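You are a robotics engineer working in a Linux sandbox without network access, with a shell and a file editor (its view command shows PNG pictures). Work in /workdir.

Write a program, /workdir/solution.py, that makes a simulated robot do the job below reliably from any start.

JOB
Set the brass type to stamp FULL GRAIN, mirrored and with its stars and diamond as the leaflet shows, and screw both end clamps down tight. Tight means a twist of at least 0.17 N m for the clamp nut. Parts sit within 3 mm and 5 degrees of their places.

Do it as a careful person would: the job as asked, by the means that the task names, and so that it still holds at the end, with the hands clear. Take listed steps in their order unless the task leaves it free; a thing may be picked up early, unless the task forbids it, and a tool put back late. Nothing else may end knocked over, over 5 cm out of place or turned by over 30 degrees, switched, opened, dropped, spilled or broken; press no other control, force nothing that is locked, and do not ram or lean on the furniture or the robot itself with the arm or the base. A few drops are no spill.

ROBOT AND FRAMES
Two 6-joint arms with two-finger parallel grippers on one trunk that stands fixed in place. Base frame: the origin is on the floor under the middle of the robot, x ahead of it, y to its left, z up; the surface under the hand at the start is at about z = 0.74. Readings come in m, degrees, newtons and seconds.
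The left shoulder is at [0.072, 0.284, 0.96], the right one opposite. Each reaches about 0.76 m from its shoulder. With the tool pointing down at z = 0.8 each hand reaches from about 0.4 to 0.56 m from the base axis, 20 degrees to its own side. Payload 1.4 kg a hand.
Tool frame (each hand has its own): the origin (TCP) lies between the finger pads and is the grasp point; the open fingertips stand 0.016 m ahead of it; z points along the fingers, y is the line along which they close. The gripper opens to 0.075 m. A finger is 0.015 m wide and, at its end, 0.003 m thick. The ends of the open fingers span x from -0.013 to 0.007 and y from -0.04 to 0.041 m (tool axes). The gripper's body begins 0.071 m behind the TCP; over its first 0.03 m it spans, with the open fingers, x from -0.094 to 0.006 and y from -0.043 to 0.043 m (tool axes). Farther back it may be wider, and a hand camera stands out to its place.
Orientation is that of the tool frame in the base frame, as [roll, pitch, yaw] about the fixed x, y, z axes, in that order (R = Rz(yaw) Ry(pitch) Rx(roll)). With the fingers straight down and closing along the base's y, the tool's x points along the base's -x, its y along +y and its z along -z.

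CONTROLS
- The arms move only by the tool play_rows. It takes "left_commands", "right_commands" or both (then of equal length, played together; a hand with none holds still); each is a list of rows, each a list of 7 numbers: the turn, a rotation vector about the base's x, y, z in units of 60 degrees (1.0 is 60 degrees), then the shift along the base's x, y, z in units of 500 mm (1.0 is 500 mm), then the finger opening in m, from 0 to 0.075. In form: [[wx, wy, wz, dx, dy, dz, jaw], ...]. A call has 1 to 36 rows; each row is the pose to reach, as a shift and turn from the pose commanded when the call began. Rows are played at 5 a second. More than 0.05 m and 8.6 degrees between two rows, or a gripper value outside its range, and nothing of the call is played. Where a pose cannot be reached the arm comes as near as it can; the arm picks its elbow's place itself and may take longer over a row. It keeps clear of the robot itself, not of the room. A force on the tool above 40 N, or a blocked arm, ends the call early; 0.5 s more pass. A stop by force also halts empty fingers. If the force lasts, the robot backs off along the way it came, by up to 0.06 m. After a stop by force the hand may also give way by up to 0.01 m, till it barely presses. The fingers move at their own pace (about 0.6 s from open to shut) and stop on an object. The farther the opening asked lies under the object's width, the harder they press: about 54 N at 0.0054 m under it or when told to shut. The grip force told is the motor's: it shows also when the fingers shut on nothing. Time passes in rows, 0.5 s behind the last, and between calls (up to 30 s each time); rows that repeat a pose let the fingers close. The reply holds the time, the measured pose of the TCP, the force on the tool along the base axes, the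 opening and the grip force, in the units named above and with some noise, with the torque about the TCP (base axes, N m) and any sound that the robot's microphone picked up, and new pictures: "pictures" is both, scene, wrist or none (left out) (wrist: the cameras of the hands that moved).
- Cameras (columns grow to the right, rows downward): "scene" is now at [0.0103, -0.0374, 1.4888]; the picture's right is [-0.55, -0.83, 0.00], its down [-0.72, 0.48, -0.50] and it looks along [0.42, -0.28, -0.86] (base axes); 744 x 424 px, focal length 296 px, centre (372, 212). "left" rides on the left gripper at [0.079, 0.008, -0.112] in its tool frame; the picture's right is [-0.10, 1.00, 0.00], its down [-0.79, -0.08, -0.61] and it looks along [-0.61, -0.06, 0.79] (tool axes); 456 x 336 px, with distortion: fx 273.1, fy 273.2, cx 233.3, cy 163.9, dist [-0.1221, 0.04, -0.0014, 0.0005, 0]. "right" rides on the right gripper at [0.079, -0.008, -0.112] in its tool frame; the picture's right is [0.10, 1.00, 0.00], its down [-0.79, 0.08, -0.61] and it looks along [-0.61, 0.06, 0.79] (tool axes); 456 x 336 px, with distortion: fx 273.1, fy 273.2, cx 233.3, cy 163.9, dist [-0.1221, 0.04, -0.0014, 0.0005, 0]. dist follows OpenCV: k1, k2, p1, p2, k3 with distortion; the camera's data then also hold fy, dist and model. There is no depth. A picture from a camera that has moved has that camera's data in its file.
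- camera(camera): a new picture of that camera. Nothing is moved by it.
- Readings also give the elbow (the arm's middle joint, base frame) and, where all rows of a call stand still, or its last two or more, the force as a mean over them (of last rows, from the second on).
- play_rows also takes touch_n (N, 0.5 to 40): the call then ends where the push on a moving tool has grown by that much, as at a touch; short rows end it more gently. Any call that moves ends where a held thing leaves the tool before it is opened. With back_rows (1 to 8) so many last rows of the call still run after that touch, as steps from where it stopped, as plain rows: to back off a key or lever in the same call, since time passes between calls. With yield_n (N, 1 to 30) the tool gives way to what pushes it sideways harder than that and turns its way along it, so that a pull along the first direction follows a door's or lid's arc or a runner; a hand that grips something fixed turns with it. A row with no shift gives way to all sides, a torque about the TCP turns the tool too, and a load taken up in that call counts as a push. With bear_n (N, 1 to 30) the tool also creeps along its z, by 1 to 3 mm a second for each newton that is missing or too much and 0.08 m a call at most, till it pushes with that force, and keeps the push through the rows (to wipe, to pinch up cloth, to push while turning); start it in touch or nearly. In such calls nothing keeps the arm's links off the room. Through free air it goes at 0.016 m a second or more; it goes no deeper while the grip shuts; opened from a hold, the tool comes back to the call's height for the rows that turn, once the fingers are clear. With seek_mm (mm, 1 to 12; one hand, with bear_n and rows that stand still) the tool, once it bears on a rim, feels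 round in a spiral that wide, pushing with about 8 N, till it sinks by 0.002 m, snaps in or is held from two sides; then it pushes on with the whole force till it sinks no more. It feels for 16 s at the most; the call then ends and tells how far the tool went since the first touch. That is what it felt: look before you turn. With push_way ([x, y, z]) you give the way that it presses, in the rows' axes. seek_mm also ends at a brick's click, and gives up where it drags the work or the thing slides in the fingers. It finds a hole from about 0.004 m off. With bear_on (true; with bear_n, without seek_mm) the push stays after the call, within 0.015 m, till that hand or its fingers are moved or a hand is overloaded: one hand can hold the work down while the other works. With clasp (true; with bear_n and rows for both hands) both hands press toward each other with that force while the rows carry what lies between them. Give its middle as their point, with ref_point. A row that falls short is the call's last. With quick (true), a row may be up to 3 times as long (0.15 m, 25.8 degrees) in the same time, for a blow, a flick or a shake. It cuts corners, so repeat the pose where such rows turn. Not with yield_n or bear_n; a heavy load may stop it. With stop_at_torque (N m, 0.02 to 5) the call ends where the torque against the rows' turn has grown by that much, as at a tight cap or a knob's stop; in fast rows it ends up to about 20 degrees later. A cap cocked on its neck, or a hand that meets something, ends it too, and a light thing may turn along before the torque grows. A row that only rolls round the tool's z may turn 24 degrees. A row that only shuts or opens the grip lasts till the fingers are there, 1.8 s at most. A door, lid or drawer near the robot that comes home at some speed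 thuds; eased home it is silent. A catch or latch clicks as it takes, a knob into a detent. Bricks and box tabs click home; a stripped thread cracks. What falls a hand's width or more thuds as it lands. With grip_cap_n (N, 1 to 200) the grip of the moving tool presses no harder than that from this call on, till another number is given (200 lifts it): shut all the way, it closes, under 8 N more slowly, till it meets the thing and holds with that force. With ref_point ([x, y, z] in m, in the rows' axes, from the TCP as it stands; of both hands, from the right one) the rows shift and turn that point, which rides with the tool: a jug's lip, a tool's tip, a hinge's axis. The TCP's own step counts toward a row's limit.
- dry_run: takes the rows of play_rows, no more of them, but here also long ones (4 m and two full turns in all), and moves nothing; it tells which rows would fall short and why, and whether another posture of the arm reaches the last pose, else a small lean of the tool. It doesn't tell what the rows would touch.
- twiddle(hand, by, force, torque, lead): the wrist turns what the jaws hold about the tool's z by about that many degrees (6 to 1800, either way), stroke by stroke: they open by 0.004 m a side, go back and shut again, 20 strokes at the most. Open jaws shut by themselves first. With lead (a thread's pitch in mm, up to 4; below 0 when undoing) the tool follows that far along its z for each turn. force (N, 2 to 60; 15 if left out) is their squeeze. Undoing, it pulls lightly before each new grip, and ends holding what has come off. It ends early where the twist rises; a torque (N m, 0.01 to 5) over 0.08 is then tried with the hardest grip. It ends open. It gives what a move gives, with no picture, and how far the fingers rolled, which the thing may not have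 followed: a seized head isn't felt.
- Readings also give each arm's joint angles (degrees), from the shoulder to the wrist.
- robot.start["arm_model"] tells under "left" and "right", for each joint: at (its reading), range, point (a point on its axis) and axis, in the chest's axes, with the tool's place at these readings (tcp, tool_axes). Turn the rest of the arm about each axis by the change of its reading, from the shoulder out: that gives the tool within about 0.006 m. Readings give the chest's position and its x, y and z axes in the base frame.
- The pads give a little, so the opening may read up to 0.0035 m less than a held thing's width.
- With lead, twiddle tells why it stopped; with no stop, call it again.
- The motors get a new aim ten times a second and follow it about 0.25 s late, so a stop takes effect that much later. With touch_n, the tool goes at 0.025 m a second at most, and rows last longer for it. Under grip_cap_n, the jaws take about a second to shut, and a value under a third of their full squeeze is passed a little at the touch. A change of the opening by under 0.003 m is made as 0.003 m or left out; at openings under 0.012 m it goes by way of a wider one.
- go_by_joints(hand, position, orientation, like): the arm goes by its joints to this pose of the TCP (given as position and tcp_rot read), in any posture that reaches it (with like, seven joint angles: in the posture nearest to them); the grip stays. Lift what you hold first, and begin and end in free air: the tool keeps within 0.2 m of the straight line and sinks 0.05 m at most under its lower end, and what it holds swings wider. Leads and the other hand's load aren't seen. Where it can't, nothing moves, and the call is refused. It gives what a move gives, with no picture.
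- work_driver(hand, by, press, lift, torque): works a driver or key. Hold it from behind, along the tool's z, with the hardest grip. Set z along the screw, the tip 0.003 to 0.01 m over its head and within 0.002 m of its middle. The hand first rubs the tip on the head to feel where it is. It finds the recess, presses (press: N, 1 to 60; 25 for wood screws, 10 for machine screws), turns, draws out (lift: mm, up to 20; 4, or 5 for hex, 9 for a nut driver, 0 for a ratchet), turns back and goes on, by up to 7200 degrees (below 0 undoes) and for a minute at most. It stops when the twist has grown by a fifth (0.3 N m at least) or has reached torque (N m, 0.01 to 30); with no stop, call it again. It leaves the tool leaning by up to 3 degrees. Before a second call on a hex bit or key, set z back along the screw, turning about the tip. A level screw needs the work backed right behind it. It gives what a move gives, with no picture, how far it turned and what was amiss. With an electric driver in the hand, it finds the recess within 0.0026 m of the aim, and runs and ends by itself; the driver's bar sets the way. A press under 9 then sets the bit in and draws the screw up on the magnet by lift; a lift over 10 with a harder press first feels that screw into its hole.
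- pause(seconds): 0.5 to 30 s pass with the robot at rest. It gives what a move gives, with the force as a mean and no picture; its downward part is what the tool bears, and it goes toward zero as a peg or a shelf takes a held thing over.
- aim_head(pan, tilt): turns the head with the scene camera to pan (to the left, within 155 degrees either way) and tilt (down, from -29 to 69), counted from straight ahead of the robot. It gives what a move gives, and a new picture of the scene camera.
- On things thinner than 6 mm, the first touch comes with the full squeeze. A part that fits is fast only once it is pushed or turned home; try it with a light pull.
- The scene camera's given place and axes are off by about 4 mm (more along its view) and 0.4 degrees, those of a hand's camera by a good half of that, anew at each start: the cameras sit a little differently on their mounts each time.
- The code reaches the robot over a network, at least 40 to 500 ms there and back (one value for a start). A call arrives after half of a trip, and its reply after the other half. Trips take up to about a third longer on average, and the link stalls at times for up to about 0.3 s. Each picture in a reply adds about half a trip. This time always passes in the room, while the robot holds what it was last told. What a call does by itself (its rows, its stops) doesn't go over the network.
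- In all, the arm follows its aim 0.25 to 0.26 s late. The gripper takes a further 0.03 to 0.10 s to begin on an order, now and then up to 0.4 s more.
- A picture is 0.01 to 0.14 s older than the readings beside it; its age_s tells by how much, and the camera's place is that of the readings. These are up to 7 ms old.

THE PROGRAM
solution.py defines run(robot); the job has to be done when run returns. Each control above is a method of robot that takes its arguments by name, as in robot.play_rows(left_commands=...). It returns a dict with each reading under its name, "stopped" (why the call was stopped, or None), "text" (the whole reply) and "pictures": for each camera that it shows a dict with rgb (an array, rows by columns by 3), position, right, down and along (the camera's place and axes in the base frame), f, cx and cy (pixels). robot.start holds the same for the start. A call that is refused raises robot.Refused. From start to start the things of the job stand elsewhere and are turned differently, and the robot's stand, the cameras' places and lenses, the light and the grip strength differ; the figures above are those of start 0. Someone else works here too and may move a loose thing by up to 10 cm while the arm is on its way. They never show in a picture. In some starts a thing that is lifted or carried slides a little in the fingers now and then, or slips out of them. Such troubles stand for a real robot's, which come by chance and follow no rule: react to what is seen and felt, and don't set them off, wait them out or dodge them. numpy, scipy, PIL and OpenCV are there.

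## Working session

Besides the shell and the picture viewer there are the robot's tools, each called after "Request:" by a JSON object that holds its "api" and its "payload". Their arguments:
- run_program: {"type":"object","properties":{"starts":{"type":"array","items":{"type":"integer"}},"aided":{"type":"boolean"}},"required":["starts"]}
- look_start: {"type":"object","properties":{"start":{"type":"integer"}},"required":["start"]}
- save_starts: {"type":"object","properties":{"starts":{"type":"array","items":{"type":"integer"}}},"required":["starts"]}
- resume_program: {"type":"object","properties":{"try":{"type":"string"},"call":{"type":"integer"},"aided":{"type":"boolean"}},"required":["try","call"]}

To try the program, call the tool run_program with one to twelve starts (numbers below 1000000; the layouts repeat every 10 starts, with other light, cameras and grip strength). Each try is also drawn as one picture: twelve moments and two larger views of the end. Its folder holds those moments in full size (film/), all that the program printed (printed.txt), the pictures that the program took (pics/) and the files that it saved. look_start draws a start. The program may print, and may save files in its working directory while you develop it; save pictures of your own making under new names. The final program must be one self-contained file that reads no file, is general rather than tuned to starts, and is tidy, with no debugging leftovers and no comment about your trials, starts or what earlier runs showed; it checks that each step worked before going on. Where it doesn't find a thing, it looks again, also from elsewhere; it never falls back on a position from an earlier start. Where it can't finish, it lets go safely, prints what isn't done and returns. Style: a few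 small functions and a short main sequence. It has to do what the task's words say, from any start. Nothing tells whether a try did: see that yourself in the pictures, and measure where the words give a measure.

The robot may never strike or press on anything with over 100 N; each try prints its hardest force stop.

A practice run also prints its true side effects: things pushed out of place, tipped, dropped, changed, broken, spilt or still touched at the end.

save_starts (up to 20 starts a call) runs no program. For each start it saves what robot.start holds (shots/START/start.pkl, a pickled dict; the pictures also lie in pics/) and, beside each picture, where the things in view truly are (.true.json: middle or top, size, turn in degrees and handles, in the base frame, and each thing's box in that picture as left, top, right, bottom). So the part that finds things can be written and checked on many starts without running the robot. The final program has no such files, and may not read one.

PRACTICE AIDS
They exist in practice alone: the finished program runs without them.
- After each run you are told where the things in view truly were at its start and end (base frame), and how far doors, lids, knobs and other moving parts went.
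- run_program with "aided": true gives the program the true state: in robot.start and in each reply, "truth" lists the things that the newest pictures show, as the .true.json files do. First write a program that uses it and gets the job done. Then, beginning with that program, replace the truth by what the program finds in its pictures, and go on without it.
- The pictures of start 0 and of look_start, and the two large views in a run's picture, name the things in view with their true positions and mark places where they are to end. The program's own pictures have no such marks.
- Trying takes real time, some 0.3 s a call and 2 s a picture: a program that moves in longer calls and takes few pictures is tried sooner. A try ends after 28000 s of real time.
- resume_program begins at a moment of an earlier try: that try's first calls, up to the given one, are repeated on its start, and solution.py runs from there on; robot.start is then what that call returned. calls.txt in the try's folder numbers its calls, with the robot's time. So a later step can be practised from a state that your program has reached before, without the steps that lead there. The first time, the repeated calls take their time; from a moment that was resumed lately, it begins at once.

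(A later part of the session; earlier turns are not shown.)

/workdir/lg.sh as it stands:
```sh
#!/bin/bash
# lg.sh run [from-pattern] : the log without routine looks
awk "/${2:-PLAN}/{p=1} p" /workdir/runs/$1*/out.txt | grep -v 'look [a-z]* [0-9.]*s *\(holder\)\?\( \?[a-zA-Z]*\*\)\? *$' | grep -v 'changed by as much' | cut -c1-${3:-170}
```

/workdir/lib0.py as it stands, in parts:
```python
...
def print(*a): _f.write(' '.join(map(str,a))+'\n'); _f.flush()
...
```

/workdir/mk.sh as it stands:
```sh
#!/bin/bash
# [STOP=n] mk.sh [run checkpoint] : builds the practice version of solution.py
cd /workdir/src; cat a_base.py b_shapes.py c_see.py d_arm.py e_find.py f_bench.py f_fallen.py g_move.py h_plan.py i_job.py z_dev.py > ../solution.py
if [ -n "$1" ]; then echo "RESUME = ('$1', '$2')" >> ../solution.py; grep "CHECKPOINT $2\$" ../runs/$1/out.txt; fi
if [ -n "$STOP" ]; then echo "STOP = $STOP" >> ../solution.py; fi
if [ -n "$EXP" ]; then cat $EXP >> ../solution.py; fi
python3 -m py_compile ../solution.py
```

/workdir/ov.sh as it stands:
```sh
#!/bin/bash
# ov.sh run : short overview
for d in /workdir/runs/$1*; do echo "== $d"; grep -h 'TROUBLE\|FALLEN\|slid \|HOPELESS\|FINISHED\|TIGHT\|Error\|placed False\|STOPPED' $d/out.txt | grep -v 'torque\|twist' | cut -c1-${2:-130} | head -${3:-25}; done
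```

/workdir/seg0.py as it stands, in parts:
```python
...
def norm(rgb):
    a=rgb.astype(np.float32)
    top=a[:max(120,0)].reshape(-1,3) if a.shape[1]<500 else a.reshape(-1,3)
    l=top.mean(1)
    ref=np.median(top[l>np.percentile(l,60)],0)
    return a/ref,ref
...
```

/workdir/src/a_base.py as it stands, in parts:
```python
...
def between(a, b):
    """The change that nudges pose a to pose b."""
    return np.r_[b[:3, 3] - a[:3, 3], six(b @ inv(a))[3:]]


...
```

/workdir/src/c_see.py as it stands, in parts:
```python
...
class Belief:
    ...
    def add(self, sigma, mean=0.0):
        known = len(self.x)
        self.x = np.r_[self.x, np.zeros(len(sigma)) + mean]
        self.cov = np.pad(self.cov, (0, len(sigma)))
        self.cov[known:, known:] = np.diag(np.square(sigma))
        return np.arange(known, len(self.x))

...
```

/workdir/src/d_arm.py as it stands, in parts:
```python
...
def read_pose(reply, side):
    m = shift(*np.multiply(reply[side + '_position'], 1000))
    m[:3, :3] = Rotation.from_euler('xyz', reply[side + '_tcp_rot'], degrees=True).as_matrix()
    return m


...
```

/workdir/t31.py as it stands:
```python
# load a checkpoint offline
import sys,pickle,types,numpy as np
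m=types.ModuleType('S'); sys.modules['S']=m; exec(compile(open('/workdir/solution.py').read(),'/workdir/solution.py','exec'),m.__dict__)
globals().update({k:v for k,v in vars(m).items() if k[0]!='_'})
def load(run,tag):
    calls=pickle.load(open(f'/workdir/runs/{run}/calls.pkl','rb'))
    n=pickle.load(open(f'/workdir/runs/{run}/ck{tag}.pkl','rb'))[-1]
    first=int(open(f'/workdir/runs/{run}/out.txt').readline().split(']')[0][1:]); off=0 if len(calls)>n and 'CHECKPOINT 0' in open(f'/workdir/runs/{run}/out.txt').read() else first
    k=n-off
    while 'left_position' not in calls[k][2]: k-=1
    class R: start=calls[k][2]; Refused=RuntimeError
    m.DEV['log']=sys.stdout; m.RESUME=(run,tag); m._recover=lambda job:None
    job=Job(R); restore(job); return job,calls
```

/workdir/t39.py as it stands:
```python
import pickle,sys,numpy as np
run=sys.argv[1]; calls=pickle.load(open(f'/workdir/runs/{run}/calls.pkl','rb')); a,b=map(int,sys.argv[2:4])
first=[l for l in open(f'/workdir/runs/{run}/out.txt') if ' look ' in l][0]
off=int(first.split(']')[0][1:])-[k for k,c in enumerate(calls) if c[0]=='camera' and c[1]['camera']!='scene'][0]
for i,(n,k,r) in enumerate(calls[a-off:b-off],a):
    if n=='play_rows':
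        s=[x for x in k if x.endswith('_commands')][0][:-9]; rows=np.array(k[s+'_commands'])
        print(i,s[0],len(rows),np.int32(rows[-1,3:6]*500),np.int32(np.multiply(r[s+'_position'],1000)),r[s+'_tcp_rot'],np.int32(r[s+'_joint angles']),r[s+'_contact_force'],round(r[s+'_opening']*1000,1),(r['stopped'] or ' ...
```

```bash
cd /workdir && ./lg.sh 044_start34 . 120 | grep -v '^ \|stroke\|align\|look\|in hand\|CHECK' | head -70
```

```text
[430] LAY nut (1, 0, 0) 1.0999983602308716 False
[440] grip error [-0.36 -1.12 -0.69  0.11  0.09 -0.04] opening 23.599999999999998 24 0
[448] set down [ 0.96  0.08  0.09  0.15 -0.06 -0.22]
[451] LAY nut (1, 0, 0) 0.4298088826422697 True
[461] grip error [-0.94 -0.12  0.47  0.05 -0.35 -0.04] opening 23.599999999999998 24 0
[469] set down [ 1.1  -1.48 -0.13 -0.97 -0.46  0.02]
[475] FOUND nut [1. 0. 0.] (6.0,2.3,0.2,y1,t90/90)
[475] LAY nut (1, 0, 0) 1.099999999937537 False
[485] grip error [-0.09 -0.99 -0.19  0.04  0.14 -0.02] opening 23.900000000000002 24 0
[493] set down [ 1.06 -0.57 -1.54 -0.36  0.3  -0.38]
[496] LAY nut (1, 0, 0) 0.6175117742531977 True
[506] grip error [ 0.15 -0.1   0.78  0.21  0.14  0.01] opening 23.2 24 0
[514] set down [ 1.05 -3.8   0.21 -1.35 -0.8   0.04]
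[521] FOUND nut [ 1. -0.  0.] (6.9,2.1,0.2,y-1,t90/90)
[521] LAY nut (0.4, 0, -1) 1.0208940060399903 False
[523] EXC Trouble('the nut is not where it was')
[526] LAY clamp (1, 0, 0.1) 1.0999926641524116 False
[535] grip error [ 0.14 -0.45 -0.68 -0.05  0.    0.04] opening 4.8999999999999995 4 0
[543] set down [-0.3   1.2  -1.36  0.1   0.09  0.22]
[546] LAY clamp (1, 0, 0.1) 0.03402812907284908 True
[555] grip error [ 0.48  0.8  -0.31 -0.04 -0.02  0.22] opening 21.3 22 0
[563] set down [-0.33 -0.31 -0.15 -0.6   0.47 -0.06]
[566] FOUND clamp [1. 0. 0.] (3.5,2.1,0.0,y-18,t90/90)
[566] LAY clamp (0, 1, 0.1) 0.8207703205440997 False
[575] grip error [-0.66  0.84 -0.34 -0.03 -0.21 -0.14] opening 21.3 22 0
[583] set down [ 1.08 -0.69  0.43 -0.17 -0.13 -0.17]
[586] LAY clamp (0, 1, 0.1) 0.8073622687041211 True
[595] grip error [-0.51 -0.39  0.74 -0.05 -0.17  0.05] opening 5.3 4 -3
[603] set down [ 5.91  3.79 -0.37  0.35 -1.53  0.  ]
[610] FOUND clamp [-0.  1.  0.] (4.2,2.5,0.0,y1,t90/90)
[610] PLAN clamp right merit 0.59 width 22 tilt 38 40 [12.61 -0.   12.85] [   2.51 -147.5     4.94    4.63  -11.36   44.
[620] grip error [ 0.11  0.58  0.64  0.02  0.01 -0.1 ] opening 21.3 22 0
[628] set down [-2.25  1.63 -0.03  0.69 -0.09  0.1 ]
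[634] PLAN clamp right merit 0.87 width 4 tilt 38 40 [-23.    13.37  21.56] [-27.51 -77.49   1.98   5.83  14.21 134.17]
[644] grip error [0.74 0.48 0.04 0.08 0.2  0.1 ] opening 5.3 4 -3
[652] set down [ 0.28 -4.09 -0.06 -1.54  0.13  1.11]
[658] PLAN clamp right merit -0.90 width 22 tilt 4 4 [-15.79   0.    37.04] final
[666] grip error [ 0.32  0.15 -0.25 -0.06  0.08  0.28] opening 20.9 22 0
[684] down [ -0.15  -0.71 -11.63  -0.09  -0.07   0.06] [-1.8, -0.4, 5.3]
[687] placed None [-0.  0.  0. -0.  0.  0.]
[687] PLAN clamp right merit 0.29 width 22 tilt 0 0 [-17.    0.   37.5] final
[696] grip error [ 0.88  0.11 -0.32 -0.26  0.1  -0.16] opening 20.9 22 0
[712] down [ -0.26   0.83 -10.25   0.03   0.08   0.09] [0.4, -0.2, -0.2]
[715] placed None [-0.  0.  0. -0. -0. -0.]
[715] PLAN nut right merit 0.85 width 24 tilt 38 40 [ 9.06  0.   23.08] [  22.88 -100.56    0.91  -17.3    -2.35 -164.39
[724] grip error [ 0.06 -1.04  0.15  0.52  0.01 -0.2 ] opening 23.2 24 0
[732] set down [-3.66 -3.09 -0.92 -0.9   1.51  0.3 ]
[735] PLAN nut right merit 0.85 width 24 tilt 38 40 [ 9.06  0.   23.08] [  47.89 -149.42    1.04   17.22   -2.16  163.94
[746] grip error [-0.16 -0.02  0.37 -0.42  0.18 -0.03] opening 23.2 24 0
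[754] set down [-3.33 -1.69 -1.39 -0.71  1.6  -0.23]
[757] PLAN nut right merit 1.10 width 24 tilt 0 0 [-0. -0. 26.] final
[766] grip error [ 0.29 -0.43  1.04  0.25  0.09  0.02] opening 23.900000000000002 24 0
[777] down [ 0.53 -0.99  2.37  0.29  0.13 -0.19] [-1.2, 1.3, 3.3]
[780] sweep right 31 True
[872] TIGHT 0.49 18.0
[875] PLAN nut right merit 1.10 width 24 tilt 0 0 [-0.  0. 26.] final
[885] grip error [-1.19 -0.01  0.05 -0.23 -0.29 -0.  ] opening 23.2 24 0
[896] down [ 0.61 -1.3   3.19  0.18  0.29  0.07] [-0.7, -0.6, 3.9]
[899] sweep right 29 True
[1003] TIGHT 0.35 18.0
[1006] FINISHED
```

```bash
cd /workdir && ./mk.sh
```

```text
(no output)
```

Request:
{"api": "run_program", "payload": {"starts": [120,121,122,127,128,129], "aided": true}}

```text
start 120: the program ran to its end; ended at 1849 s after 849 calls; force stops 0; side effects: none; picture: runs/045_start120/film.png
truly, at the start (base frame, m): star type middle [0.466, -0.489, 0.752], turned 50.0 degrees; letter f type middle [0.455, -0.358, 0.752], turned -21.0 degrees; letter u type middle [0.447, -0.411, 0.752], turned 26.0 degrees; letter l type middle [0.528, -0.453, 0.752], turned 178.0 degrees; diamond type middle [0.567, -0.426, 0.752], turned 19.0 degrees; letter g type middle [0.512, -0.384, 0.752], turned 122.0 degrees; letter r type middle [0.284, -0.656, 0.752], turned 58.0 degrees; letter a type middle [0.45, -0.192, 0.752], turned -11.0 degrees; letter i type middle [0.541, -0.32, 0.752], turned 4.0 degrees; letter n type middle [0.305, -0.292, 0.752], turned 91.0 degrees; star type middle [0.391, -0.585, 0.752], turned 142.0 degrees; end clamp middle [0.519, -0.038, 0.757], turned 89.0 degrees; end clamp middle [0.606, -0.112, 0.757], turned 107.0 degrees; clamp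 nut middle [0.602, -0.238, 0.751], turned 23.0 degrees; clamp nut middle [0.563, -0.283, 0.751], turned 113.0 degrees; letter o type middle [0.25, -0.44, 0.761], turned -135.0 degrees
truly, at the end (base frame, m): star type middle [0.476, -0.26, 0.786], turned -135.0 degrees; letter f type middle [0.383, -0.353, 0.786], turned -135.0 degrees; letter u type middle [0.392, -0.344, 0.786], turned -135.0 degrees; letter l type middle [0.411, -0.324, 0.786], turned -135.0 degrees; letter l type middle [0.402, -0.334, 0.786], turned -135.0 degrees; diamond type middle [0.419, -0.317, 0.786], turned 45.0 degrees; letter g type middle [0.427, -0.309, 0.786], turned -135.0 degrees; letter r type middle [0.438, -0.297, 0.786], turned -134.0 degrees; letter a type middle [0.449, -0.286, 0.786], turned -134.0 degrees; letter i type middle [0.458, -0.278, 0.786], turned 46.0 degrees; letter n type middle [0.466, -0.269, 0.786], turned -135.0 degrees; star type middle [0.373, -0.362, 0.786], turned -135.0 degrees; end clamp middle [0.499, -0.237, 0.769], turned 45.0 degrees; end clamp middle [0.35, -0.386, 0.769], turned -135.0 degrees; clamp nut middle [0.507, -0.228, 0.769], turned 56.0 degrees; clamp nut middle [0.341, -0.394, 0.769], turned -29.0 degrees

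start 121: the program ran to its end; ended at 2127 s after 976 calls; force stops 0; side effects: none; picture: runs/045_start121/film.png
truly, at the start (base frame, m): star type middle [0.559, 0.121, 0.752], turned 118.0 degrees; letter f type middle [0.428, -0.053, 0.752], turned 165.0 degrees; letter u type middle [0.369, -0.027, 0.752], turned -67.0 degrees; letter l type middle [0.479, -0.405, 0.752], turned 83.0 degrees; letter l type middle [0.624, -0.21, 0.752], turned 116.0 degrees; diamond type middle [0.603, -0.175, 0.752], turned 95.0 degrees; letter g type middle [0.409, -0.403, 0.752], turned -113.0 degrees; letter r type middle [0.388, 0.117, 0.752], turned 91.0 degrees; letter a type middle [0.37, 0.048, 0.752], turned -52.0 degrees; letter i type middle [0.281, -0.154, 0.752], turned 62.0 degrees; letter n type middle [0.571, 0.009, 0.752], turned 63.0 degrees; star type middle [0.551, -0.079, 0.752], turned 126.0 degrees; end clamp middle [0.36, 0.261, 0.757], turned -14.0 degrees; end clamp middle [0.625, -0.045, 0.757], turned -169.0 degrees; clamp nut middle [0.448, 0.222, 0.751], turned -60.0 degrees; clamp nut middle [0.626, -0.124, 0.751], turned -42.0 degrees
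truly, at the end (base frame, m): star type middle [0.47, 0.102, 0.786], turned 90.0 degrees; letter f type middle [0.47, -0.029, 0.786], turned -90.0 degrees; letter u type middle [0.47, -0.015, 0.786], turned -90.0 degrees; letter l type middle [0.47, -0.002, 0.786], turned -90.0 degrees; letter l type middle [0.47, 0.011, 0.786], turned -90.0 degrees; diamond type middle [0.47, 0.022, 0.786], turned 90.0 degrees; letter g type middle [0.47, 0.034, 0.786], turned -90.0 degrees; letter r type middle [0.47, 0.05, 0.786], turned -90.0 degrees; letter a type middle [0.47, 0.066, 0.786], turned -90.0 degrees; letter i type middle [0.47, 0.078, 0.786], turned 90.0 degrees; letter n type middle [0.47, 0.089, 0.786], turned -90.0 degrees; star type middle [0.47, -0.043, 0.786], turned 90.0 degrees; end clamp middle [0.47, 0.135, 0.769], turned 91.0 degrees; end clamp middle [0.47, -0.076, 0.769], turned -90.0 degrees; clamp nut middle [0.47, -0.088, 0.769], turned -164.0 degrees; clamp nut middle [0.47, 0.147, 0.769], turned 34.0 degrees

start 122: the program ran to its end; ended at 1935 s after 823 calls; force stops 0; side effects: none; picture: runs/045_start122/film.png
truly, at the start (base frame, m): star type middle [0.617, 0.07, 0.752], turned -69.0 degrees; letter f type middle [0.567, 0.049, 0.752], turned -22.0 degrees; letter u type middle [0.634, -0.067, 0.752], turned 11.0 degrees; letter l type middle [0.534, -0.048, 0.752], turned 121.0 degrees; letter l type middle [0.639, -0.223, 0.752], turned 54.0 degrees; diamond type middle [0.395, -0.156, 0.752], turned -178.0 degrees; letter g type middle [0.561, -0.107, 0.752], turned -55.0 degrees; letter r type middle [0.385, -0.069, 0.752], turned 10.0 degrees; letter a type middle [0.615, -0.304, 0.752],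 turned -70.0 degrees; letter i type middle [0.366, -0.326, 0.752], turned 149.0 degrees; letter n type middle [0.253, -0.238, 0.752], turned 97.0 degrees; star type middle [0.364, -0.234, 0.752], turned -142.0 degrees; end clamp middle [0.461, 0.164, 0.757], turned -34.0 degrees; end clamp middle [0.538, 0.127, 0.757], turned -68.0 degrees; clamp nut middle [0.394, 0.274, 0.751], turned -112.0 degrees; clamp nut middle [0.33, 0.05, 0.751], turned -140.0 degrees
truly, at the end (base frame, m): star type middle [0.47, 0.051, 0.786], turned -90.0 degrees; letter f type middle [0.47, -0.08, 0.786], turned -90.0 degrees; letter u type middle [0.47, -0.067, 0.786], turned -90.0 degrees; letter l type middle [0.47, -0.053, 0.786], turned -90.0 degrees; letter l type middle [0.47, -0.04, 0.786], turned -90.0 degrees; diamond type middle [0.47, -0.029, 0.786], turned -90.0 degrees; letter g type middle [0.47, -0.017, 0.786], turned -90.0 degrees; letter r type middle [0.47, -0.001, 0.786], turned -90.0 degrees; letter a type middle [0.47, 0.014, 0.786], turned -90.0 degrees; letter i type middle [0.47, 0.026, 0.786], turned -90.0 degrees; letter n type middle [0.47, 0.037, 0.786], turned 90.0 degrees; star type middle [0.47, -0.093, 0.786], turned -90.0 degrees; end clamp middle [0.471, 0.084, 0.769], turned 90.0 degrees; end clamp middle [0.471, -0.125, 0.769], turned -90.0 degrees; clamp nut middle [0.47, 0.097, 0.769], turned -35.0 degrees; clamp nut middle [0.47, -0.138, 0.769], turned 116.0 degrees

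start 127: the program ran to its end; ended at 2040 s after 907 calls; force stops 0; side effects: none; picture: runs/045_start127/film.png
truly, at the start (base frame, m): star type middle [0.594, -0.141, 0.752], turned -39.0 degrees; letter f type middle [0.64, -0.09, 0.752], turned 145.0 degrees; letter u type middle [0.345, -0.205, 0.752], turned 112.0 degrees; letter l type middle [0.612, 0.055, 0.752], turned 159.0 degrees; letter l type middle [0.382, 0.011, 0.752], turned 171.0 degrees; diamond type middle [0.532, -0.013, 0.752], turned -3.0 degrees; letter g type middle [0.531, -0.163, 0.752], turned -172.0 degrees; letter r type middle [0.331, -0.087, 0.752], turned -87.0 degrees; letter a type middle [0.482, -0.142, 0.752], turned 73.0 degrees; letter i type middle [0.33, -0.167, 0.752], turned -115.0 degrees; letter n type middle [0.31, 0.011, 0.752], turned 154.0 degrees; star type middle [0.409, -0.104, 0.752], turned -111.0 degrees; end clamp middle [0.504, 0.288, 0.757], turned 83.0 degrees; end clamp middle [0.584, 0.118, 0.757], turned -163.0 degrees; clamp nut middle [0.275, 0.117, 0.751], turned 62.0 degrees; clamp nut middle [0.553, 0.22, 0.751], turned -44.0 degrees
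truly, at the end (base frame, m): star type middle [0.47, -0.041, 0.786], turned 90.0 degrees; letter f type middle [0.47, -0.029, 0.786], turned -90.0 degrees; letter u type middle [0.47, -0.015, 0.786], turned -90.0 degrees; letter l type middle [0.47, 0.011, 0.786], turned -90.0 degrees; letter l type middle [0.47, -0.002, 0.786], turned -90.0 degrees; diamond type middle [0.47, 0.022, 0.786], turned 90.0 degrees; letter g type middle [0.47, 0.034, 0.786], turned -90.0 degrees; letter r type middle [0.47, 0.05, 0.786], turned -90.0 degrees; letter a type middle [0.47, 0.066, 0.786], turned -90.0 degrees; letter i type middle [0.47, 0.078, 0.786], turned -90.0 degrees; letter n type middle [0.47, 0.089, 0.786], turned -90.0 degrees; star type middle [0.47, 0.102, 0.786], turned -90.0 degrees; end clamp middle [0.47, -0.075, 0.769], turned -90.0 degrees; end clamp middle [0.47, 0.134, 0.769], turned 90.0 degrees; clamp nut middle [0.47, 0.147, 0.769], turned 136.0 degrees; clamp nut middle [0.47, -0.088, 0.769], turned -149.0 degrees

start 128: the program ran to its end; ended at 3205 s after 1227 calls; force stops 0; side effects: none; picture: runs/045_start128/film.png
truly, at the start (base frame, m): star type middle [0.644, -0.081, 0.752], turned -28.0 degrees; letter f type middle [0.389, -0.01, 0.752], turned 156.0 degrees; letter u type middle [0.534, -0.035, 0.752], turned 103.0 degrees; letter l type middle [0.566, 0.192, 0.752], turned 153.0 degrees; letter l type middle [0.73, -0.244, 0.752], turned 118.0 degrees; diamond type middle [0.374, -0.223, 0.752], turned 24.0 degrees; letter g type middle [0.565, 0.009, 0.752], turned 46.0 degrees; letter r type middle [0.512, -0.39, 0.752], turned 53.0 degrees; letter a type middle [0.67, -0.124, 0.752],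 turned -3.0 degrees; letter i type middle [0.378, -0.356, 0.752], turned -178.0 degrees; letter n type middle [0.584, -0.324, 0.752], turned -143.0 degrees; star type middle [0.339, -0.111, 0.752], turned -118.0 degrees; end clamp middle [0.365, -0.053, 0.757], turned 10.0 degrees; end clamp middle [0.57, 0.082, 0.757], turned 68.0 degrees; clamp nut middle [0.628, 0.078, 0.751], turned -68.0 degrees; clamp nut middle [0.395, 0.052, 0.751], turned -172.0 degrees
truly, at the end (base frame, m): star type middle [0.47, 0.101, 0.786], turned -90.0 degrees; letter f type middle [0.47, -0.03, 0.786], turned -90.0 degrees; letter u type middle [0.47, -0.016, 0.786], turned -90.0 degrees; letter l type middle [0.47, -0.003, 0.786], turned -90.0 degrees; letter l type middle [0.47, 0.011, 0.786], turned -90.0 degrees; diamond type middle [0.47, 0.022, 0.786], turned 90.0 degrees; letter g type middle [0.47, 0.034, 0.786], turned -90.0 degrees; letter r type middle [0.47, 0.049, 0.786], turned -90.0 degrees; letter a type middle [0.47, 0.065, 0.786], turned -90.0 degrees; letter i type middle [0.47, 0.077, 0.786], turned 90.0 degrees; letter n type middle [0.47, 0.088, 0.786], turned -90.0 degrees; star type middle [0.47, -0.042, 0.786], turned -90.0 degrees; end clamp middle [0.47, -0.075, 0.769], turned -90.0 degrees; end clamp middle [0.47, 0.134, 0.769], turned 90.0 degrees; clamp nut middle [0.47, 0.147, 0.769], turned 14.0 degrees; clamp nut middle [0.47, -0.088, 0.769], turned 91.0 degrees

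start 129: the program ran to its end; ended at 1993 s after 857 calls; force stops 0; side effects: none; picture: runs/045_start129/film.png
truly, at the start (base frame, m): star type middle [0.613, -0.129, 0.752], turned 134.0 degrees; letter f type middle [0.381, -0.212, 0.752], turned -94.0 degrees; letter l type middle [0.354, -0.114, 0.752], turned -10.0 degrees; letter l type middle [0.538, -0.357, 0.752], turned -114.0 degrees; diamond type middle [0.621, 0.113, 0.752], turned 149.0 degrees; letter g type middle [0.572, 0.042, 0.752], turned -166.0 degrees; letter r type middle [0.636, -0.18, 0.752], turned -79.0 degrees; letter a type middle [0.333, -0.014, 0.752], turned -124.0 degrees; letter i type middle [0.49, -0.348, 0.752], turned 121.0 degrees; letter n type middle [0.546, -0.057, 0.752], turned 66.0 degrees; star type middle [0.616, -0.318, 0.752], turned -19.0 degrees; end clamp middle [0.427, 0.336, 0.757], turned -90.0 degrees; end clamp middle [0.505, 0.272, 0.757], turned -61.0 degrees; clamp nut middle [0.596, 0.179, 0.751], turned -20.0 degrees; clamp nut middle [0.398, 0.14, 0.751], turned -130.0 degrees; letter o type middle [0.438, -0.184, 0.761], turned -90.0 degrees
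truly, at the end (base frame, m): star type middle [0.47, 0.101, 0.786], turned -90.0 degrees; letter f type middle [0.47, -0.03, 0.786], turned -90.0 degrees; letter u type middle [0.47, -0.016, 0.786], turned -90.0 degrees; letter l type middle [0.47, 0.011, 0.786], turned -90.0 degrees; letter l type middle [0.47, -0.003, 0.786], turned -90.0 degrees; diamond type middle [0.47, 0.022, 0.786], turned 90.0 degrees; letter g type middle [0.47, 0.034, 0.786], turned -90.0 degrees; letter r type middle [0.47, 0.049, 0.786], turned -90.0 degrees; letter a type middle [0.47, 0.065, 0.786], turned -90.0 degrees; letter i type middle [0.47, 0.077, 0.786], turned 90.0 degrees; letter n type middle [0.47, 0.088, 0.786], turned 90.0 degrees; star type middle [0.47, -0.042, 0.786], turned 90.0 degrees; end clamp middle [0.47, 0.135, 0.769], turned 91.0 degrees; end clamp middle [0.47, -0.076, 0.769], turned -90.0 degrees; clamp nut middle [0.47, 0.147, 0.769], turned 62.0 degrees; clamp nut middle [0.47, -0.088, 0.769], turned 129.0 degrees
```

```bash
cd /workdir; ./ov.sh 045 130 14
```

```text
== /workdir/runs/045_start120
[679] TIGHT 0.45 18.0
[842] TIGHT 0.44 18.0
[845] FINISHED
== /workdir/runs/045_start121
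[287] TROUBLE the G is not where it was
[532] TROUBLE the clamp does not get down to the table
[806] TIGHT 0.45 18.0
[969] TIGHT 0.42 18.0
[972] FINISHED
== /workdir/runs/045_start122
[675] TIGHT 0.3 18.0
[816] TIGHT 0.43 18.0
[819] FINISHED
== /workdir/runs/045_start127
[301]   STOPPED play_rows stopped in row 3 (left hand): the held thing left the tool; the commanded pose is now the measured one
[301] TROUBLE the part slipped out of the fingers
[689] TIGHT 0.28 18.0
[732] TROUBLE the nut does not go down into its place
[900] TIGHT 0.27 18.0
[903] FINISHED
== /workdir/runs/045_start128
[49] FALLEN L 0.96033895 [ 729.84 -239.9   740.  ] [0. 0. 1.] 119.05721288681049
[86]   STOPPED play_rows stopped in row 1 (right hand): the held thing left the tool; the commanded pose is now the measured one
[86] TROUBLE the part slipped out of the fingers
[107] FALLEN F 0.96126163 [394.05 -11.82 746.5 ] [1. 0. 0.] 159.6169373242042
[138] FALLEN F 0.9652417 [377.3    1.65 746.5 ] [1. 0. 0.] -44.525316187410894
[331]   STOPPED play_rows stopped in row 1 (left hand): the held thing left the tool; the commanded pose is now the measured one
[331] TROUBLE the part slipped out of the fingers
[346] FALLEN L 0.9666577 [396.08  -0.98 746.5 ] [-1.  0.  0.] 15.430356275632406
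[383] FALLEN L 0.9520487 [380.44  12.47 746.5 ] [-1.  0.  0.] -101.58570459923902
[482]   STOPPED play_rows stopped in row 1 (right hand): the held thing left the tool; the commanded pose is now the measured one
[482] TROUBLE the part slipped out of the fingers
[497] FALLEN G 0.9720665 [570.31  20.46 747.5 ] [-1.  0.  0.] 110.10740005267903
[536] FALLEN G 0.957686 [367.43   1.26 747.5 ] [-1.  0.  0.] 138.21140424302538
[1047] TIGHT 0.31 18.0
== /workdir/runs/045_start129
[694] TIGHT 0.26 18.0
[850] TIGHT 0.33 18.0
[853] FINISHED
```

```bash
cd /workdir && awk -F'[][]' '$2>=510 && $2<=545' runs/045_start121/out.txt | cut -c1-170; python3 t39.py 045_start121 524 540 | cut -c1-220; echo; awk -F'[][]' '$2>=700 && $2<=770' runs/045_start127/out.txt | grep -v 'look' | cut -c1-150; for r in 127 129 122; do grep -B4 TIGHT runs/045_start$r/out.txt | sed 's/stroke.*z /z /' | cut -c1-100; done
```

```text
[510] look left 0.8s holder
[510] placed True [-1.62  0.25  0.04 -0.26 -0.19 -0.19]
[510] CHECKPOINT 12
[510] PLAN clamp right merit 0.25 width 22 tilt 40 40 [-17.56   1.46  20.49] [  25.   -100.     -0.2     0.01    0.07 -149.91]
[513] look right 0.7s 
[516] look right 0.7s 
[522] look right 0.7s  -nut
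[524] grip error [ 0.65 -0.92 -0.12 -0.03 -0.1  -0.04] opening 21.4 22 0
[526] look right 0.9s clamp*(2.6,-1.6,-2.9,y1,t17/1)
[526] in hand True [  0.68  -2.26   0.39 -20.11  -0.61   2.53]
[530] look right 0.7s holder clamp*?(-3.0,-5.1,-3.8,y0,t12/15)
[532] set down [17.27  8.8  23.75  7.81  0.81  5.46]
[532] TROUBLE the clamp does not get down to the table
[532] CHECKPOINT t532
[535] look right 0.5s holder clamp*?(-3.2,-4.4,-3.5,y1,t11/11)
[539] look right 0.6s holder clamp*?(-1.3,-6.2,-3.4,y-0,t1/16) R?(-0.6,-0.8,-0.3,y-1,t1/0) F?(-1.5,-0.7,-0.3,y-0,t1/0)
[541] set down [-0.67 -0.33 -0.67 -0.06  0.01  0.43]
[544] look right 0.6s holder U?(-1.2,-1.5,-0.4,y1,t1/0) F?(-1.3,-0.9,-0.3,y-0,t1/0)
524 r 2 [0 0 0] [644 -39 761] [179.8, 40.6, -152.8] [23 73  0 45 20 87 -2] [1.2, 1.6, -0.3] 21.4  
525 r 3 [ 0  0 25] [641 -39 782] [179.8, 40.1, -152.8] [23 71  0 44 24 87 -2] [0.4, 1.3, -1.9] 21.4  
527 r 2 [ 0  0 80] [642 -41 860] [179.8, 40.1, -152.8] [23 67  0 32 39 87 -2] [-1.2, -0.3, -2.0] 21.4  
528 r 14 [-248   53    3] [427  16 855] [-171.3, 24.9, 143.4] [ 44  65   0  32  87 115  84] [-3.2, -4.7, -1.5] 21.4  nt 4 at its end (1 is at the shoulder); short by 0.008 m and 4.0 degrees)
right joints allow a turn about the tool's z o
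529 r 4 [-48 -19 -60] [413   8 837] [-168.1, 27.9, 142.1] [ 46  64   0  38  87 118  89] [3.8, 3.7, -0.8] 21.4  nt 4 at its end (1 is at the shoulder); short by 0.019 m and 5.0 degrees)
right joints allow a turn about the tool's z o
531 r 10 [-35 -13 -65] [398   3 811] [-164.9, 31.5, 140.2] [ 48  66   0  41  87 120  96] [1.8, 1.8, -0.3] 21.4  nt 4 at its end (1 is at the shoulder); short by 0.006 m and 2.0 degrees)
right joints allow a turn about the tool's z o
532 r 14 [0 0 0] [397   3 786] [-165.0, 31.5, 140.1] [ 48  68   0  45  83 120  96] [-1.1, -1.8, -0.2] 21.4  
533 r 2 [0 0 0] [397   3 786] [-165.0, 31.5, 140.1] [ 48  68   0  45  83 120  96] [-0.2, -1.5, -0.4] 21.4  
534 r 5 [ 7  7 30] [405  10 813] [-169.3, 31.6, 137.7] [ 47  64   0  45  83 121  96] [2.5, 2.9, -1.4] 21.4  
536 r 1 [0 0 9] [406  12 822] [-169.7, 31.6, 137.6] [ 48  64   0  43  84 121  96] [-0.9, -2.2, -1.8] 21.4  
537 r 4 [-21  -8   0] [384   4 822] [-159.4, 37.2, 167.4] [ 53  53   0  65  67 131  75] [2.3, 2.8, -0.5] 21.4  
538 r 1 [  0   0 -28] [383   5 797] [-159.5, 37.9, 167.7] [ 53  55   0  68  62 131  75] [0.6, 0.2, 0.9] 21.4  

[701] grip error [ 0.03 -0.13  0.56  0.05 -0.05  0.17] opening 23.8 24 0
[703] in hand True [ 0.69  0.12 -1.17  0.09 -1.14 -0.01]
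[709] align [-0.13 -1.02  1.6   0.07  0.29  0.37]
[711] align [0.41 0.57 1.42 0.39 0.31 0.06]
[712] down [ 0.35  0.3  13.32  0.43  0.18  0.04] [0.9, 0.5, 4.9]
[715] align [ 0.82  0.78 -0.59  0.48  0.39  0.05]
[716] down [ 1.25  0.04 14.22  0.33  0.14  0.03] [-2.5, 1.6, 4.2]
[719] align [ 1.43  1.16 -0.15  0.34  0.18 -0.03]
[721] align [ 1.27  1.22 -0.25  0.38 -0.03  0.05]
[723] align [ 1.37  1.1  -0.16  0.21 -0.36 -0.01]
[725] align [0.27 0.55 0.11 0.27 0.   0.09]
[726] down [-0.43 -0.44 14.99  0.36 -0.05  0.09] [2.8, 0.4, 4.7]
[729] align [-0.12  0.1   0.08  0.36  0.01  0.06]
[730] down [-0.21 -0.31 14.72  0.28  0.06  0.04] [-3.2, 0.7, 3.5]
[732] TROUBLE the nut does not go down into its place
[732] CHECKPOINT t732
[741] set down [-0.69  0.28  4.46  0.35  0.14 -0.22]
[744] PLAN nut left merit 1.10 width 24 tilt 0 0 [-0.  0. 26.] final
[753] grip error [-1.11 -0.55  0.11 -0.04 -0.13  0.21] opening 23.400000000000002 24 0
[755] in hand True [ 0.58  0.03 -1.32  0.07 -1.2  -0.03]
[761] align [0.26 0.07 2.89 0.18 0.4  0.52]
[763] align [-0.45 -0.16  0.3   0.01  0.38  0.41]
[764] down [ 0.82 -1.61 12.21 -0.18  0.01  0.37] [-2.4, 1.7, 4.4]
[767] align [-0.82 -1.3  -1.63 -0.1   0.26  0.48]
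[769] align [-0.92 -0.15 -1.23  0.23  0.33  0.17]
[770] down [-0.26  0.16 13.24  0.2   0.23  0.16] [2.1, -0.3, 4.2]
[675] look right 0.4s holder
[682] z 18.0 [0.22, 0.16, 0.21, 0.29] True 53.2
[685] look right 0.3s holder
[688] z 18.0 [0.28] True 53.3
[689] TIGHT 0.28 18.0
--
[885] look left 0.4s holder nut?(8.0,3.9,0.7,y-3,t0/0)
[892] z 18.0 [0.21, 0.1, 0.08, 0.3] False 53.2
[895] look left 0.4s holder
[899] z 18.0 [0.27] True 52.4
[900] TIGHT 0.27 18.0
[676] look right 0.7s holder
[684] z 18.2 [0.08, 0.1, 0.16, 0.29] True 45.8
[687] look right 0.7s holder
[693] z 18.0 [0.25, 0.14, 0.26] True 46.5
[694] TIGHT 0.26 18.0
--
[835] look left 0.4s holder nut?(-2.2,-1.8,1.0,y-5,t0/0)
[842] z 18.4 [-0.03, 0.03, 0.4] False 43.3
[845] look left 0.4s holder
[849] z 18.0 [0.33] True 44.9
[850] TIGHT 0.33 18.0
[661] look right 0.4s holder
[666] z 18.4 [0.09, 0.04, 0.18, 0.35] True 51.8
[669] look right 0.3s holder
[674] z 18.0 [0.23, 0.3] True 51.0
[675] TIGHT 0.3 18.0
--
[802] look left 0.4s holder nut?(0.4,4.3,0.7,y7,t0/0)
[807] z 18.2 [0.03, 0.43] False 51.4
[810] look left 0.4s holder
[815] z 18.0 [0.43] True 51.1
[816] TIGHT 0.43 18.0
```

```bash
cd /workdir && cat > t46.py <<'E'
# nut strokes: twist per bit, hand turn, and the true nut's turn
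import pickle,sys,numpy as np
from t31 import *
for run in sys.argv[1:]:
    calls=pickle.load(open(f'/workdir/runs/{run}/calls.pkl','rb')); L=open(f'/workdir/runs/{run}/out.txt').read().split('\n')
    for l in L:
        if 'TIGHT' not in l: continue
        n=int(l.split(']')[0][1:]); print(run,l); prev=None; o=''; T0=None
        for i in range(n-34,n+4):
            name,k,r=calls[i]
            if name=='camera' and r.get('truth'):
                t=min((t for t in r['truth'] if t['name']=='clamp nut'),key=lambda t:norm(np.array(t['centre'][:2])*1000-T0[:2,3]) if T0 is not None else 0,default=None)
                if t: o+=f"\n  nut yaw {t['yaw']:.0f} z {t['foot_top_z'][0]}"+(f" turned {(prev-t['yaw']+20)%360-20:.0f}" if prev is not None else ''); prev=t['yaw']
            elif name=='play_rows':
                s=[x for x in k if x.endswith('_commands')][0][:-9]; T=read_pose(r,s)
                if k[s+'_commands'][-1][6]==0 and T0 is not None: o+=f" | {-between(T0,T)[5]:.0f}:{r[s+'_ft_torque'][2]}"
                T0=T
        print(o)
E
python3 t46.py 045_start127 045_start129 045_start122; python3 t39.py 045_start127 706 732 | cut -c1-150;  awk -F'[][]' '$2>=770 && $2<=800' runs/045_start127/out.txt | grep down
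```

```text
045_start127 [689] TIGHT 0.28 18.0

  nut yaw 170 z 0.759 | 0:0.06 | 54:0.02 | 65:0.06 | 56:0.04 | 56:0.06
  nut yaw -61 z 0.758 turned 231 | 0:-0.04 | 55:0.03 | 63:0.21 | 57:0.18 | 56:0.25
  nut yaw -146 z 0.758 turned 85 | -0:-0.05 | 54:0.22 | 66:0.16 | 55:0.21 | 56:0.29
  nut yaw -149 z 0.758 turned 3 | 0:-0.04 | 53:0.28
  nut yaw -149 z 0.758 turned 0
045_start127 [900] TIGHT 0.27 18.0
 | 0:0.04 | 55:0.07 | 65:-0.01 | 55:0.04 | 57:0.08
  nut yaw -137 z 0.758 | 0:-0.02 | 55:0.03 | 64:0.1 | 56:0.14 | 56:0.25
  nut yaw 139 z 0.758 turned 84 | 0:-0.05 | 53:0.21 | 67:0.1 | 55:0.08 | 56:0.3
  nut yaw 137 z 0.758 turned 2 | 0:-0.02 | 53:0.27
  nut yaw 136 z 0.758 turned 1
045_start129 [694] TIGHT 0.26 18.0
 | 56:0.02 | 56:0.01
  nut yaw 84 z 0.759 | -0:0.02 | 55:0.04 | 64:0.04 | 56:0.05 | 56:0.05
  nut yaw -151 z 0.758 turned 235 | -0:0.02 | 55:0.08 | 64:0.1 | 56:0.16 | 56:0.29
  nut yaw 131 z 0.758 turned 78 | 0:-0.04 | 53:0.25 | 67:0.14 | 55:0.26
  nut yaw 129 z 0.758 turned 2
045_start129 [850] TIGHT 0.33 18.0
 | 0:-0.01 | 56:0.01 | 56:0.01 | 56:-0.01 | 57:0.01
  nut yaw 80 z 0.759 | 0:0.06 | 55:0.08 | 57:0.05 | 56:0.04 | 56:0.04
  nut yaw -146 z 0.758 turned 226 | 0:-0.02 | 55:-0.03 | 57:0.03 | 53:0.4
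  nut yaw 64 z 0.758 turned 150 | 0:-0.03 | 53:0.33
  nut yaw 62 z 0.758 turned 2
045_start122 [675] TIGHT 0.3 18.0

  nut yaw 5 z 0.76 | -0:0.03 | 56:0.01 | 56:0.08 | 56:0.05 | 56:0.01
  nut yaw 139 z 0.759 turned 226 | -0:0.02 | 56:0.04 | 57:0.02 | 56:0.04 | 56:-0.02
  nut yaw -83 z 0.758 turned 222 | -0:0.01 | 55:0.09 | 57:0.04 | 55:0.18 | 56:0.35
  nut yaw 118 z 0.758 turned 159 | 0:-0.01 | 54:0.23 | 57:0.3
  nut yaw 116 z 0.758 turned 2
045_start122 [816] TIGHT 0.43 18.0

  nut yaw 154 z 0.759 | -0:-0.05 | 55:0.02 | 65:0.0 | 56:0.01 | 56:0.04
  nut yaw -75 z 0.759 turned 229 | 0:-0.01 | 55:0.03 | 64:0.03 | 56:0.06 | 57:0.05
  nut yaw 53 z 0.758 turned 232 | 0:0.03 | 55:0.03 | 61:0.43
  nut yaw -34 z 0.758 turned 87 | 0:0.06 | 53:0.43
  nut yaw -35 z 0.758 turned 1
706 l 1 [  0   0 -14] [469 149 815] [178.3, -2.7, -122.1] [13 48  0 73 60 87 71] [0.4, 0.6, 0.8] 23.8  
708 l 15 [  0   0 -11] [469 150 801] [178.0, -4.0, -122.0] [13 50  0 73 58 86 71] [0.9, -0.5, -0.9] 23.8  
710 l 14 [ 0  0 -1] [470 149 801] [178.3, -4.1, -122.3] [13 50  0 73 58 86 71] [0.6, -0.1, -0.6] 23.8  
712 l 23 [0 0 0] [470 149 798] [178.4, -4.2, -122.3] [13 51  0 74 57 86 71] [0.9, 0.5, 4.9] 23.8  
714 l 1 [0 0 1] [470 149 798] [178.4, -4.2, -122.3] [13 51  0 74 57 86 71] [2.4, -1.0, 3.6] 23.8  
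716 l 23 [0 0 0] [469 148 798] [178.4, -4.5, -122.3] [13 51  0 74 57 86 71] [-2.5, 1.6, 4.2] 23.8  
718 l 1 [0 0 0] [469 148 798] [178.5, -4.5, -122.3] [13 51  0 74 57 86 71] [2.8, -0.4, 5.6] 23.8  
720 l 14 [0 0 0] [470 149 797] [178.6, -4.7, -122.2] [13 51  0 74 57 86 70] [0.1, 0.2, 3.1] 23.8  
722 l 14 [0 0 0] [469 149 797] [178.7, -5.1, -122.2] [13 51  0 74 57 85 70] [2.1, 0.0, 5.6] 23.8  
724 l 14 [0 0 0] [469 150 798] [178.5, -4.8, -122.1] [13 50  0 74 57 86 70] [3.9, -1.7, 4.7] 23.8  
726 l 23 [0 0 0] [469 150 798] [178.6, -4.8, -122.1] [13 50  0 74 57 85 70] [2.8, 0.4, 4.7] 23.8  
728 l 1 [0 0 0] [469 150 798] [178.6, -4.8, -122.1] [13 50  0 74 57 85 70] [3.4, -1.1, 3.4] 23.8  
730 l 23 [0 0 0] [469 149 797] [178.5, -4.8, -122.1] [13 50  0 74 57 85 70] [-3.2, 0.7, 3.5] 23.8  
[770] down [-0.26  0.16 13.24  0.2   0.23  0.16] [2.1, -0.3, 4.2]
[776] down [ 1.74 -0.73  3.56 -0.01  0.1  -0.1 ] [0.4, 0.1, 3.8]
```

```bash
cd /workdir && python3 - <<'E'
import pickle,glob,numpy as np
for f in sorted(glob.glob('runs/045*/calls.pkl')+glob.glob('runs/040*/calls.pkl')):
    calls=pickle.load(open(f,'rb')); U={'left':[],'right':[]}; C={'left':[],'right':[]}; snd=set()
    for n,k,r in calls:
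        if n!='play_rows': continue
        s=[x for x in k if x.endswith('_commands')][0][:-9]
        if k[s+'_commands'][-1][6]==0 and len(k[s+'_commands'])==2 and 'bear_n' not in k and abs(r[s+'_opening']-.0237)<.001: (C if k.get('grip_cap_n')==48 else U)[s].append(r[s+'_grasp_force'])
        for w in('crack','click','thud'):
            if w in r['text']: snd.add(w)
    print(f[5:17],{s:(np.round(np.mean(U[s])) if U[s] else None,np.round(np.mean(C[s])) if C[s] else None) for s in U},snd)
E
```

```text
040_start33/ {'left': (None, None), 'right': (np.float64(54.0), None)} set()
040_start34/ {'left': (None, None), 'right': (np.float64(53.0), np.float64(53.0))} set()
040_start35/ {'left': (np.float64(55.0), np.float64(43.0)), 'right': (np.float64(55.0), np.float64(43.0))} set()
040_start38/ {'left': (None, None), 'right': (None, None)} set()
045_start120 {'left': (None, None), 'right': (np.float64(54.0), np.float64(47.0))} set()
045_start121 {'left': (np.float64(52.0), np.float64(52.0)), 'right': (np.float64(52.0), np.float64(52.0))} set()
045_start122 {'left': (np.float64(51.0), np.float64(51.0)), 'right': (np.float64(51.0), np.float64(51.0))} set()
045_start127 {'left': (np.float64(53.0), np.float64(53.0)), 'right': (np.float64(53.0), np.float64(53.0))} set()
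045_start128 {'left': (np.float64(57.0), np.float64(45.0)), 'right': (np.float64(57.0), np.float64(45.0))} set()
045_start129 {'left': (np.float64(57.0), np.float64(45.0)), 'right': (np.float64(57.0), np.float64(45.0))} set()
```

```bash
cd /workdir && awk -F'[][]' '$2>=689 && $2<=780' runs/045_start127/out.txt | grep -v 'align\|^\[7[12][0-9]\] look' | cut -c1-150; grep -h -A3 'PLAN nut.*final' runs/045*/out.txt >/dev/null; for d in runs/045*; do echo $d $(awk '/PLAN/{n=$3} / down \[/ && !/set down/ && (n=="nut"||n=="clamp"){gsub(/[][]/," "); printf "%s(%s,%s,%s) ", substr(n,1,1),$3,$4,$5}' $d/out.txt); done
```

```text
[689] TIGHT 0.28 18.0
[692] look right 0.5s holder
[692] CHECKPOINT 15
[692] PLAN nut left merit 1.00 width 24 tilt 0 0 [-0.  0. 26.] final
[695] look left 0.3s holder
[697] look left 0.3s holder
[700] look left 0.3s 
[701] grip error [ 0.03 -0.13  0.56  0.05 -0.05  0.17] opening 23.8 24 0
[703] look left 0.3s holder nut*(6.7,2.5,1.5,y-2,t1/0)
[703] in hand True [ 0.69  0.12 -1.17  0.09 -1.14 -0.01]
[707] look left 0.4s holder nut*(6.6,2.3,3.8,y-1,t1/2)
[709] look left 0.4s holder nut*(7.1,2.2,5.1,y-2,t0/3)
[712] down [ 0.35  0.3  13.32  0.43  0.18  0.04] [0.9, 0.5, 4.9]
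[716] down [ 1.25  0.04 14.22  0.33  0.14  0.03] [-2.5, 1.6, 4.2]
[726] down [-0.43 -0.44 14.99  0.36 -0.05  0.09] [2.8, 0.4, 4.7]
[730] down [-0.21 -0.31 14.72  0.28  0.06  0.04] [-3.2, 0.7, 3.5]
[731] look left 0.4s holder nut*(6.6,1.7,5.3,y-2,t0/4)
[732] TROUBLE the nut does not go down into its place
[732] CHECKPOINT t732
[735] look left 0.4s holder nut*(6.9,1.4,5.9,y-3,t1/4)
[739] look left 0.4s holder nut*(7.4,3.4,4.9,y-3,t0/4)
[741] set down [-0.69  0.28  4.46  0.35  0.14 -0.22]
[744] look left 0.5s holder
[744] PLAN nut left merit 1.10 width 24 tilt 0 0 [-0.  0. 26.] final
[747] look left 0.5s holder
[750] look left 0.5s holder
[752] look left 0.4s holder
[753] grip error [-1.11 -0.55  0.11 -0.04 -0.13  0.21] opening 23.400000000000002 24 0
[755] look left 0.4s holder nut*(8.0,1.8,1.6,y-2,t1/0)
[755] in hand True [ 0.58  0.03 -1.32  0.07 -1.2  -0.03]
[759] look left 0.3s holder nut*(7.5,2.9,3.1,y-1,t2/1)
[761] look left 0.4s holder nut*(7.9,1.8,3.4,y-2,t1/3)
[763] look left 0.4s holder nut*(7.7,2.6,3.8,y-1,t0/3)
[764] down [ 0.82 -1.61 12.21 -0.18  0.01  0.37] [-2.4, 1.7, 4.4]
[765] look left 0.4s holder nut*(7.2,2.6,3.3,y-1,t0/4)
[767] look left 0.4s holder nut*(7.1,2.7,3.9,y-1,t0/4)
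[769] look left 0.4s holder nut*(7.2,1.8,4.3,y-1,t1/3)
[770] down [-0.26  0.16 13.24  0.2   0.23  0.16] [2.1, -0.3, 4.2]
[771] look left 0.4s holder nut*(7.2,1.7,3.9,y-1,t1/4)
[773] look left 0.4s holder nut*(7.2,1.6,4.3,y-1,t1/4)
[775] look left 0.4s holder nut*(7.9,2.2,4.6,y-1,t1/4)
[776] down [ 1.74 -0.73  3.56 -0.01  0.1  -0.1 ] [0.4, 0.1, 3.8]
[779] look left 0.4s holder
[779] sweep left 30 True
runs/045_start120 c(-0.28,0.45,-4.01) c(-1.05,-0.19,-12.63) n(-1.35,0.54,11.53) n(0.82,-1.04,2.46) n(-0.65,0.22,12.96) n(0.65,-0.9,3.52)
runs/045_start121 c(0.52,-1.64,7.94) c(-0.57,1.2,8.09) c(0.78,-0.13,8.24) c(-0.45,-0.11,-10.67) c(0.09,0.15,-4.43) n(0.88,-1.19,1.36) n(-0.29,-0.7,11.62) n(1.86,-0.63,2.83)
runs/045_start122 c(-0.03,0.42,-12.93) c(0.75,0.16,-13.46) n(0.51,-0.93,0.84) n(0.96,0.18,2.7)
runs/045_start127 c(1.11,0.14,-11.91) c(0.64,-0.62,-12.8) n(0.08,0.92,12.68) n(-1.5,-1.23,3.66) n(0.35,0.3,13.32) n(1.25,0.04,14.22) n(-0.43,-0.44,14.99) n(-0.21,-0.31,14.72) n(0.82,-1.61,12.21) n(-0.26,0.16,13.24) n(1.74,-0.73,3.56)
runs/045_start128 c(-0.03,-0.29,-8.77) c(0.63,-0.72,-13.39) n(0.52,-0.27,0.11) n(1.28,-0.5,2.06)
runs/045_start129 c(-0.08,-0.33,-11.99) c(0.64,-0.05,-7.76) n(0.09,-1.02,1.19) n(1.39,-0.57,2.5)
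```

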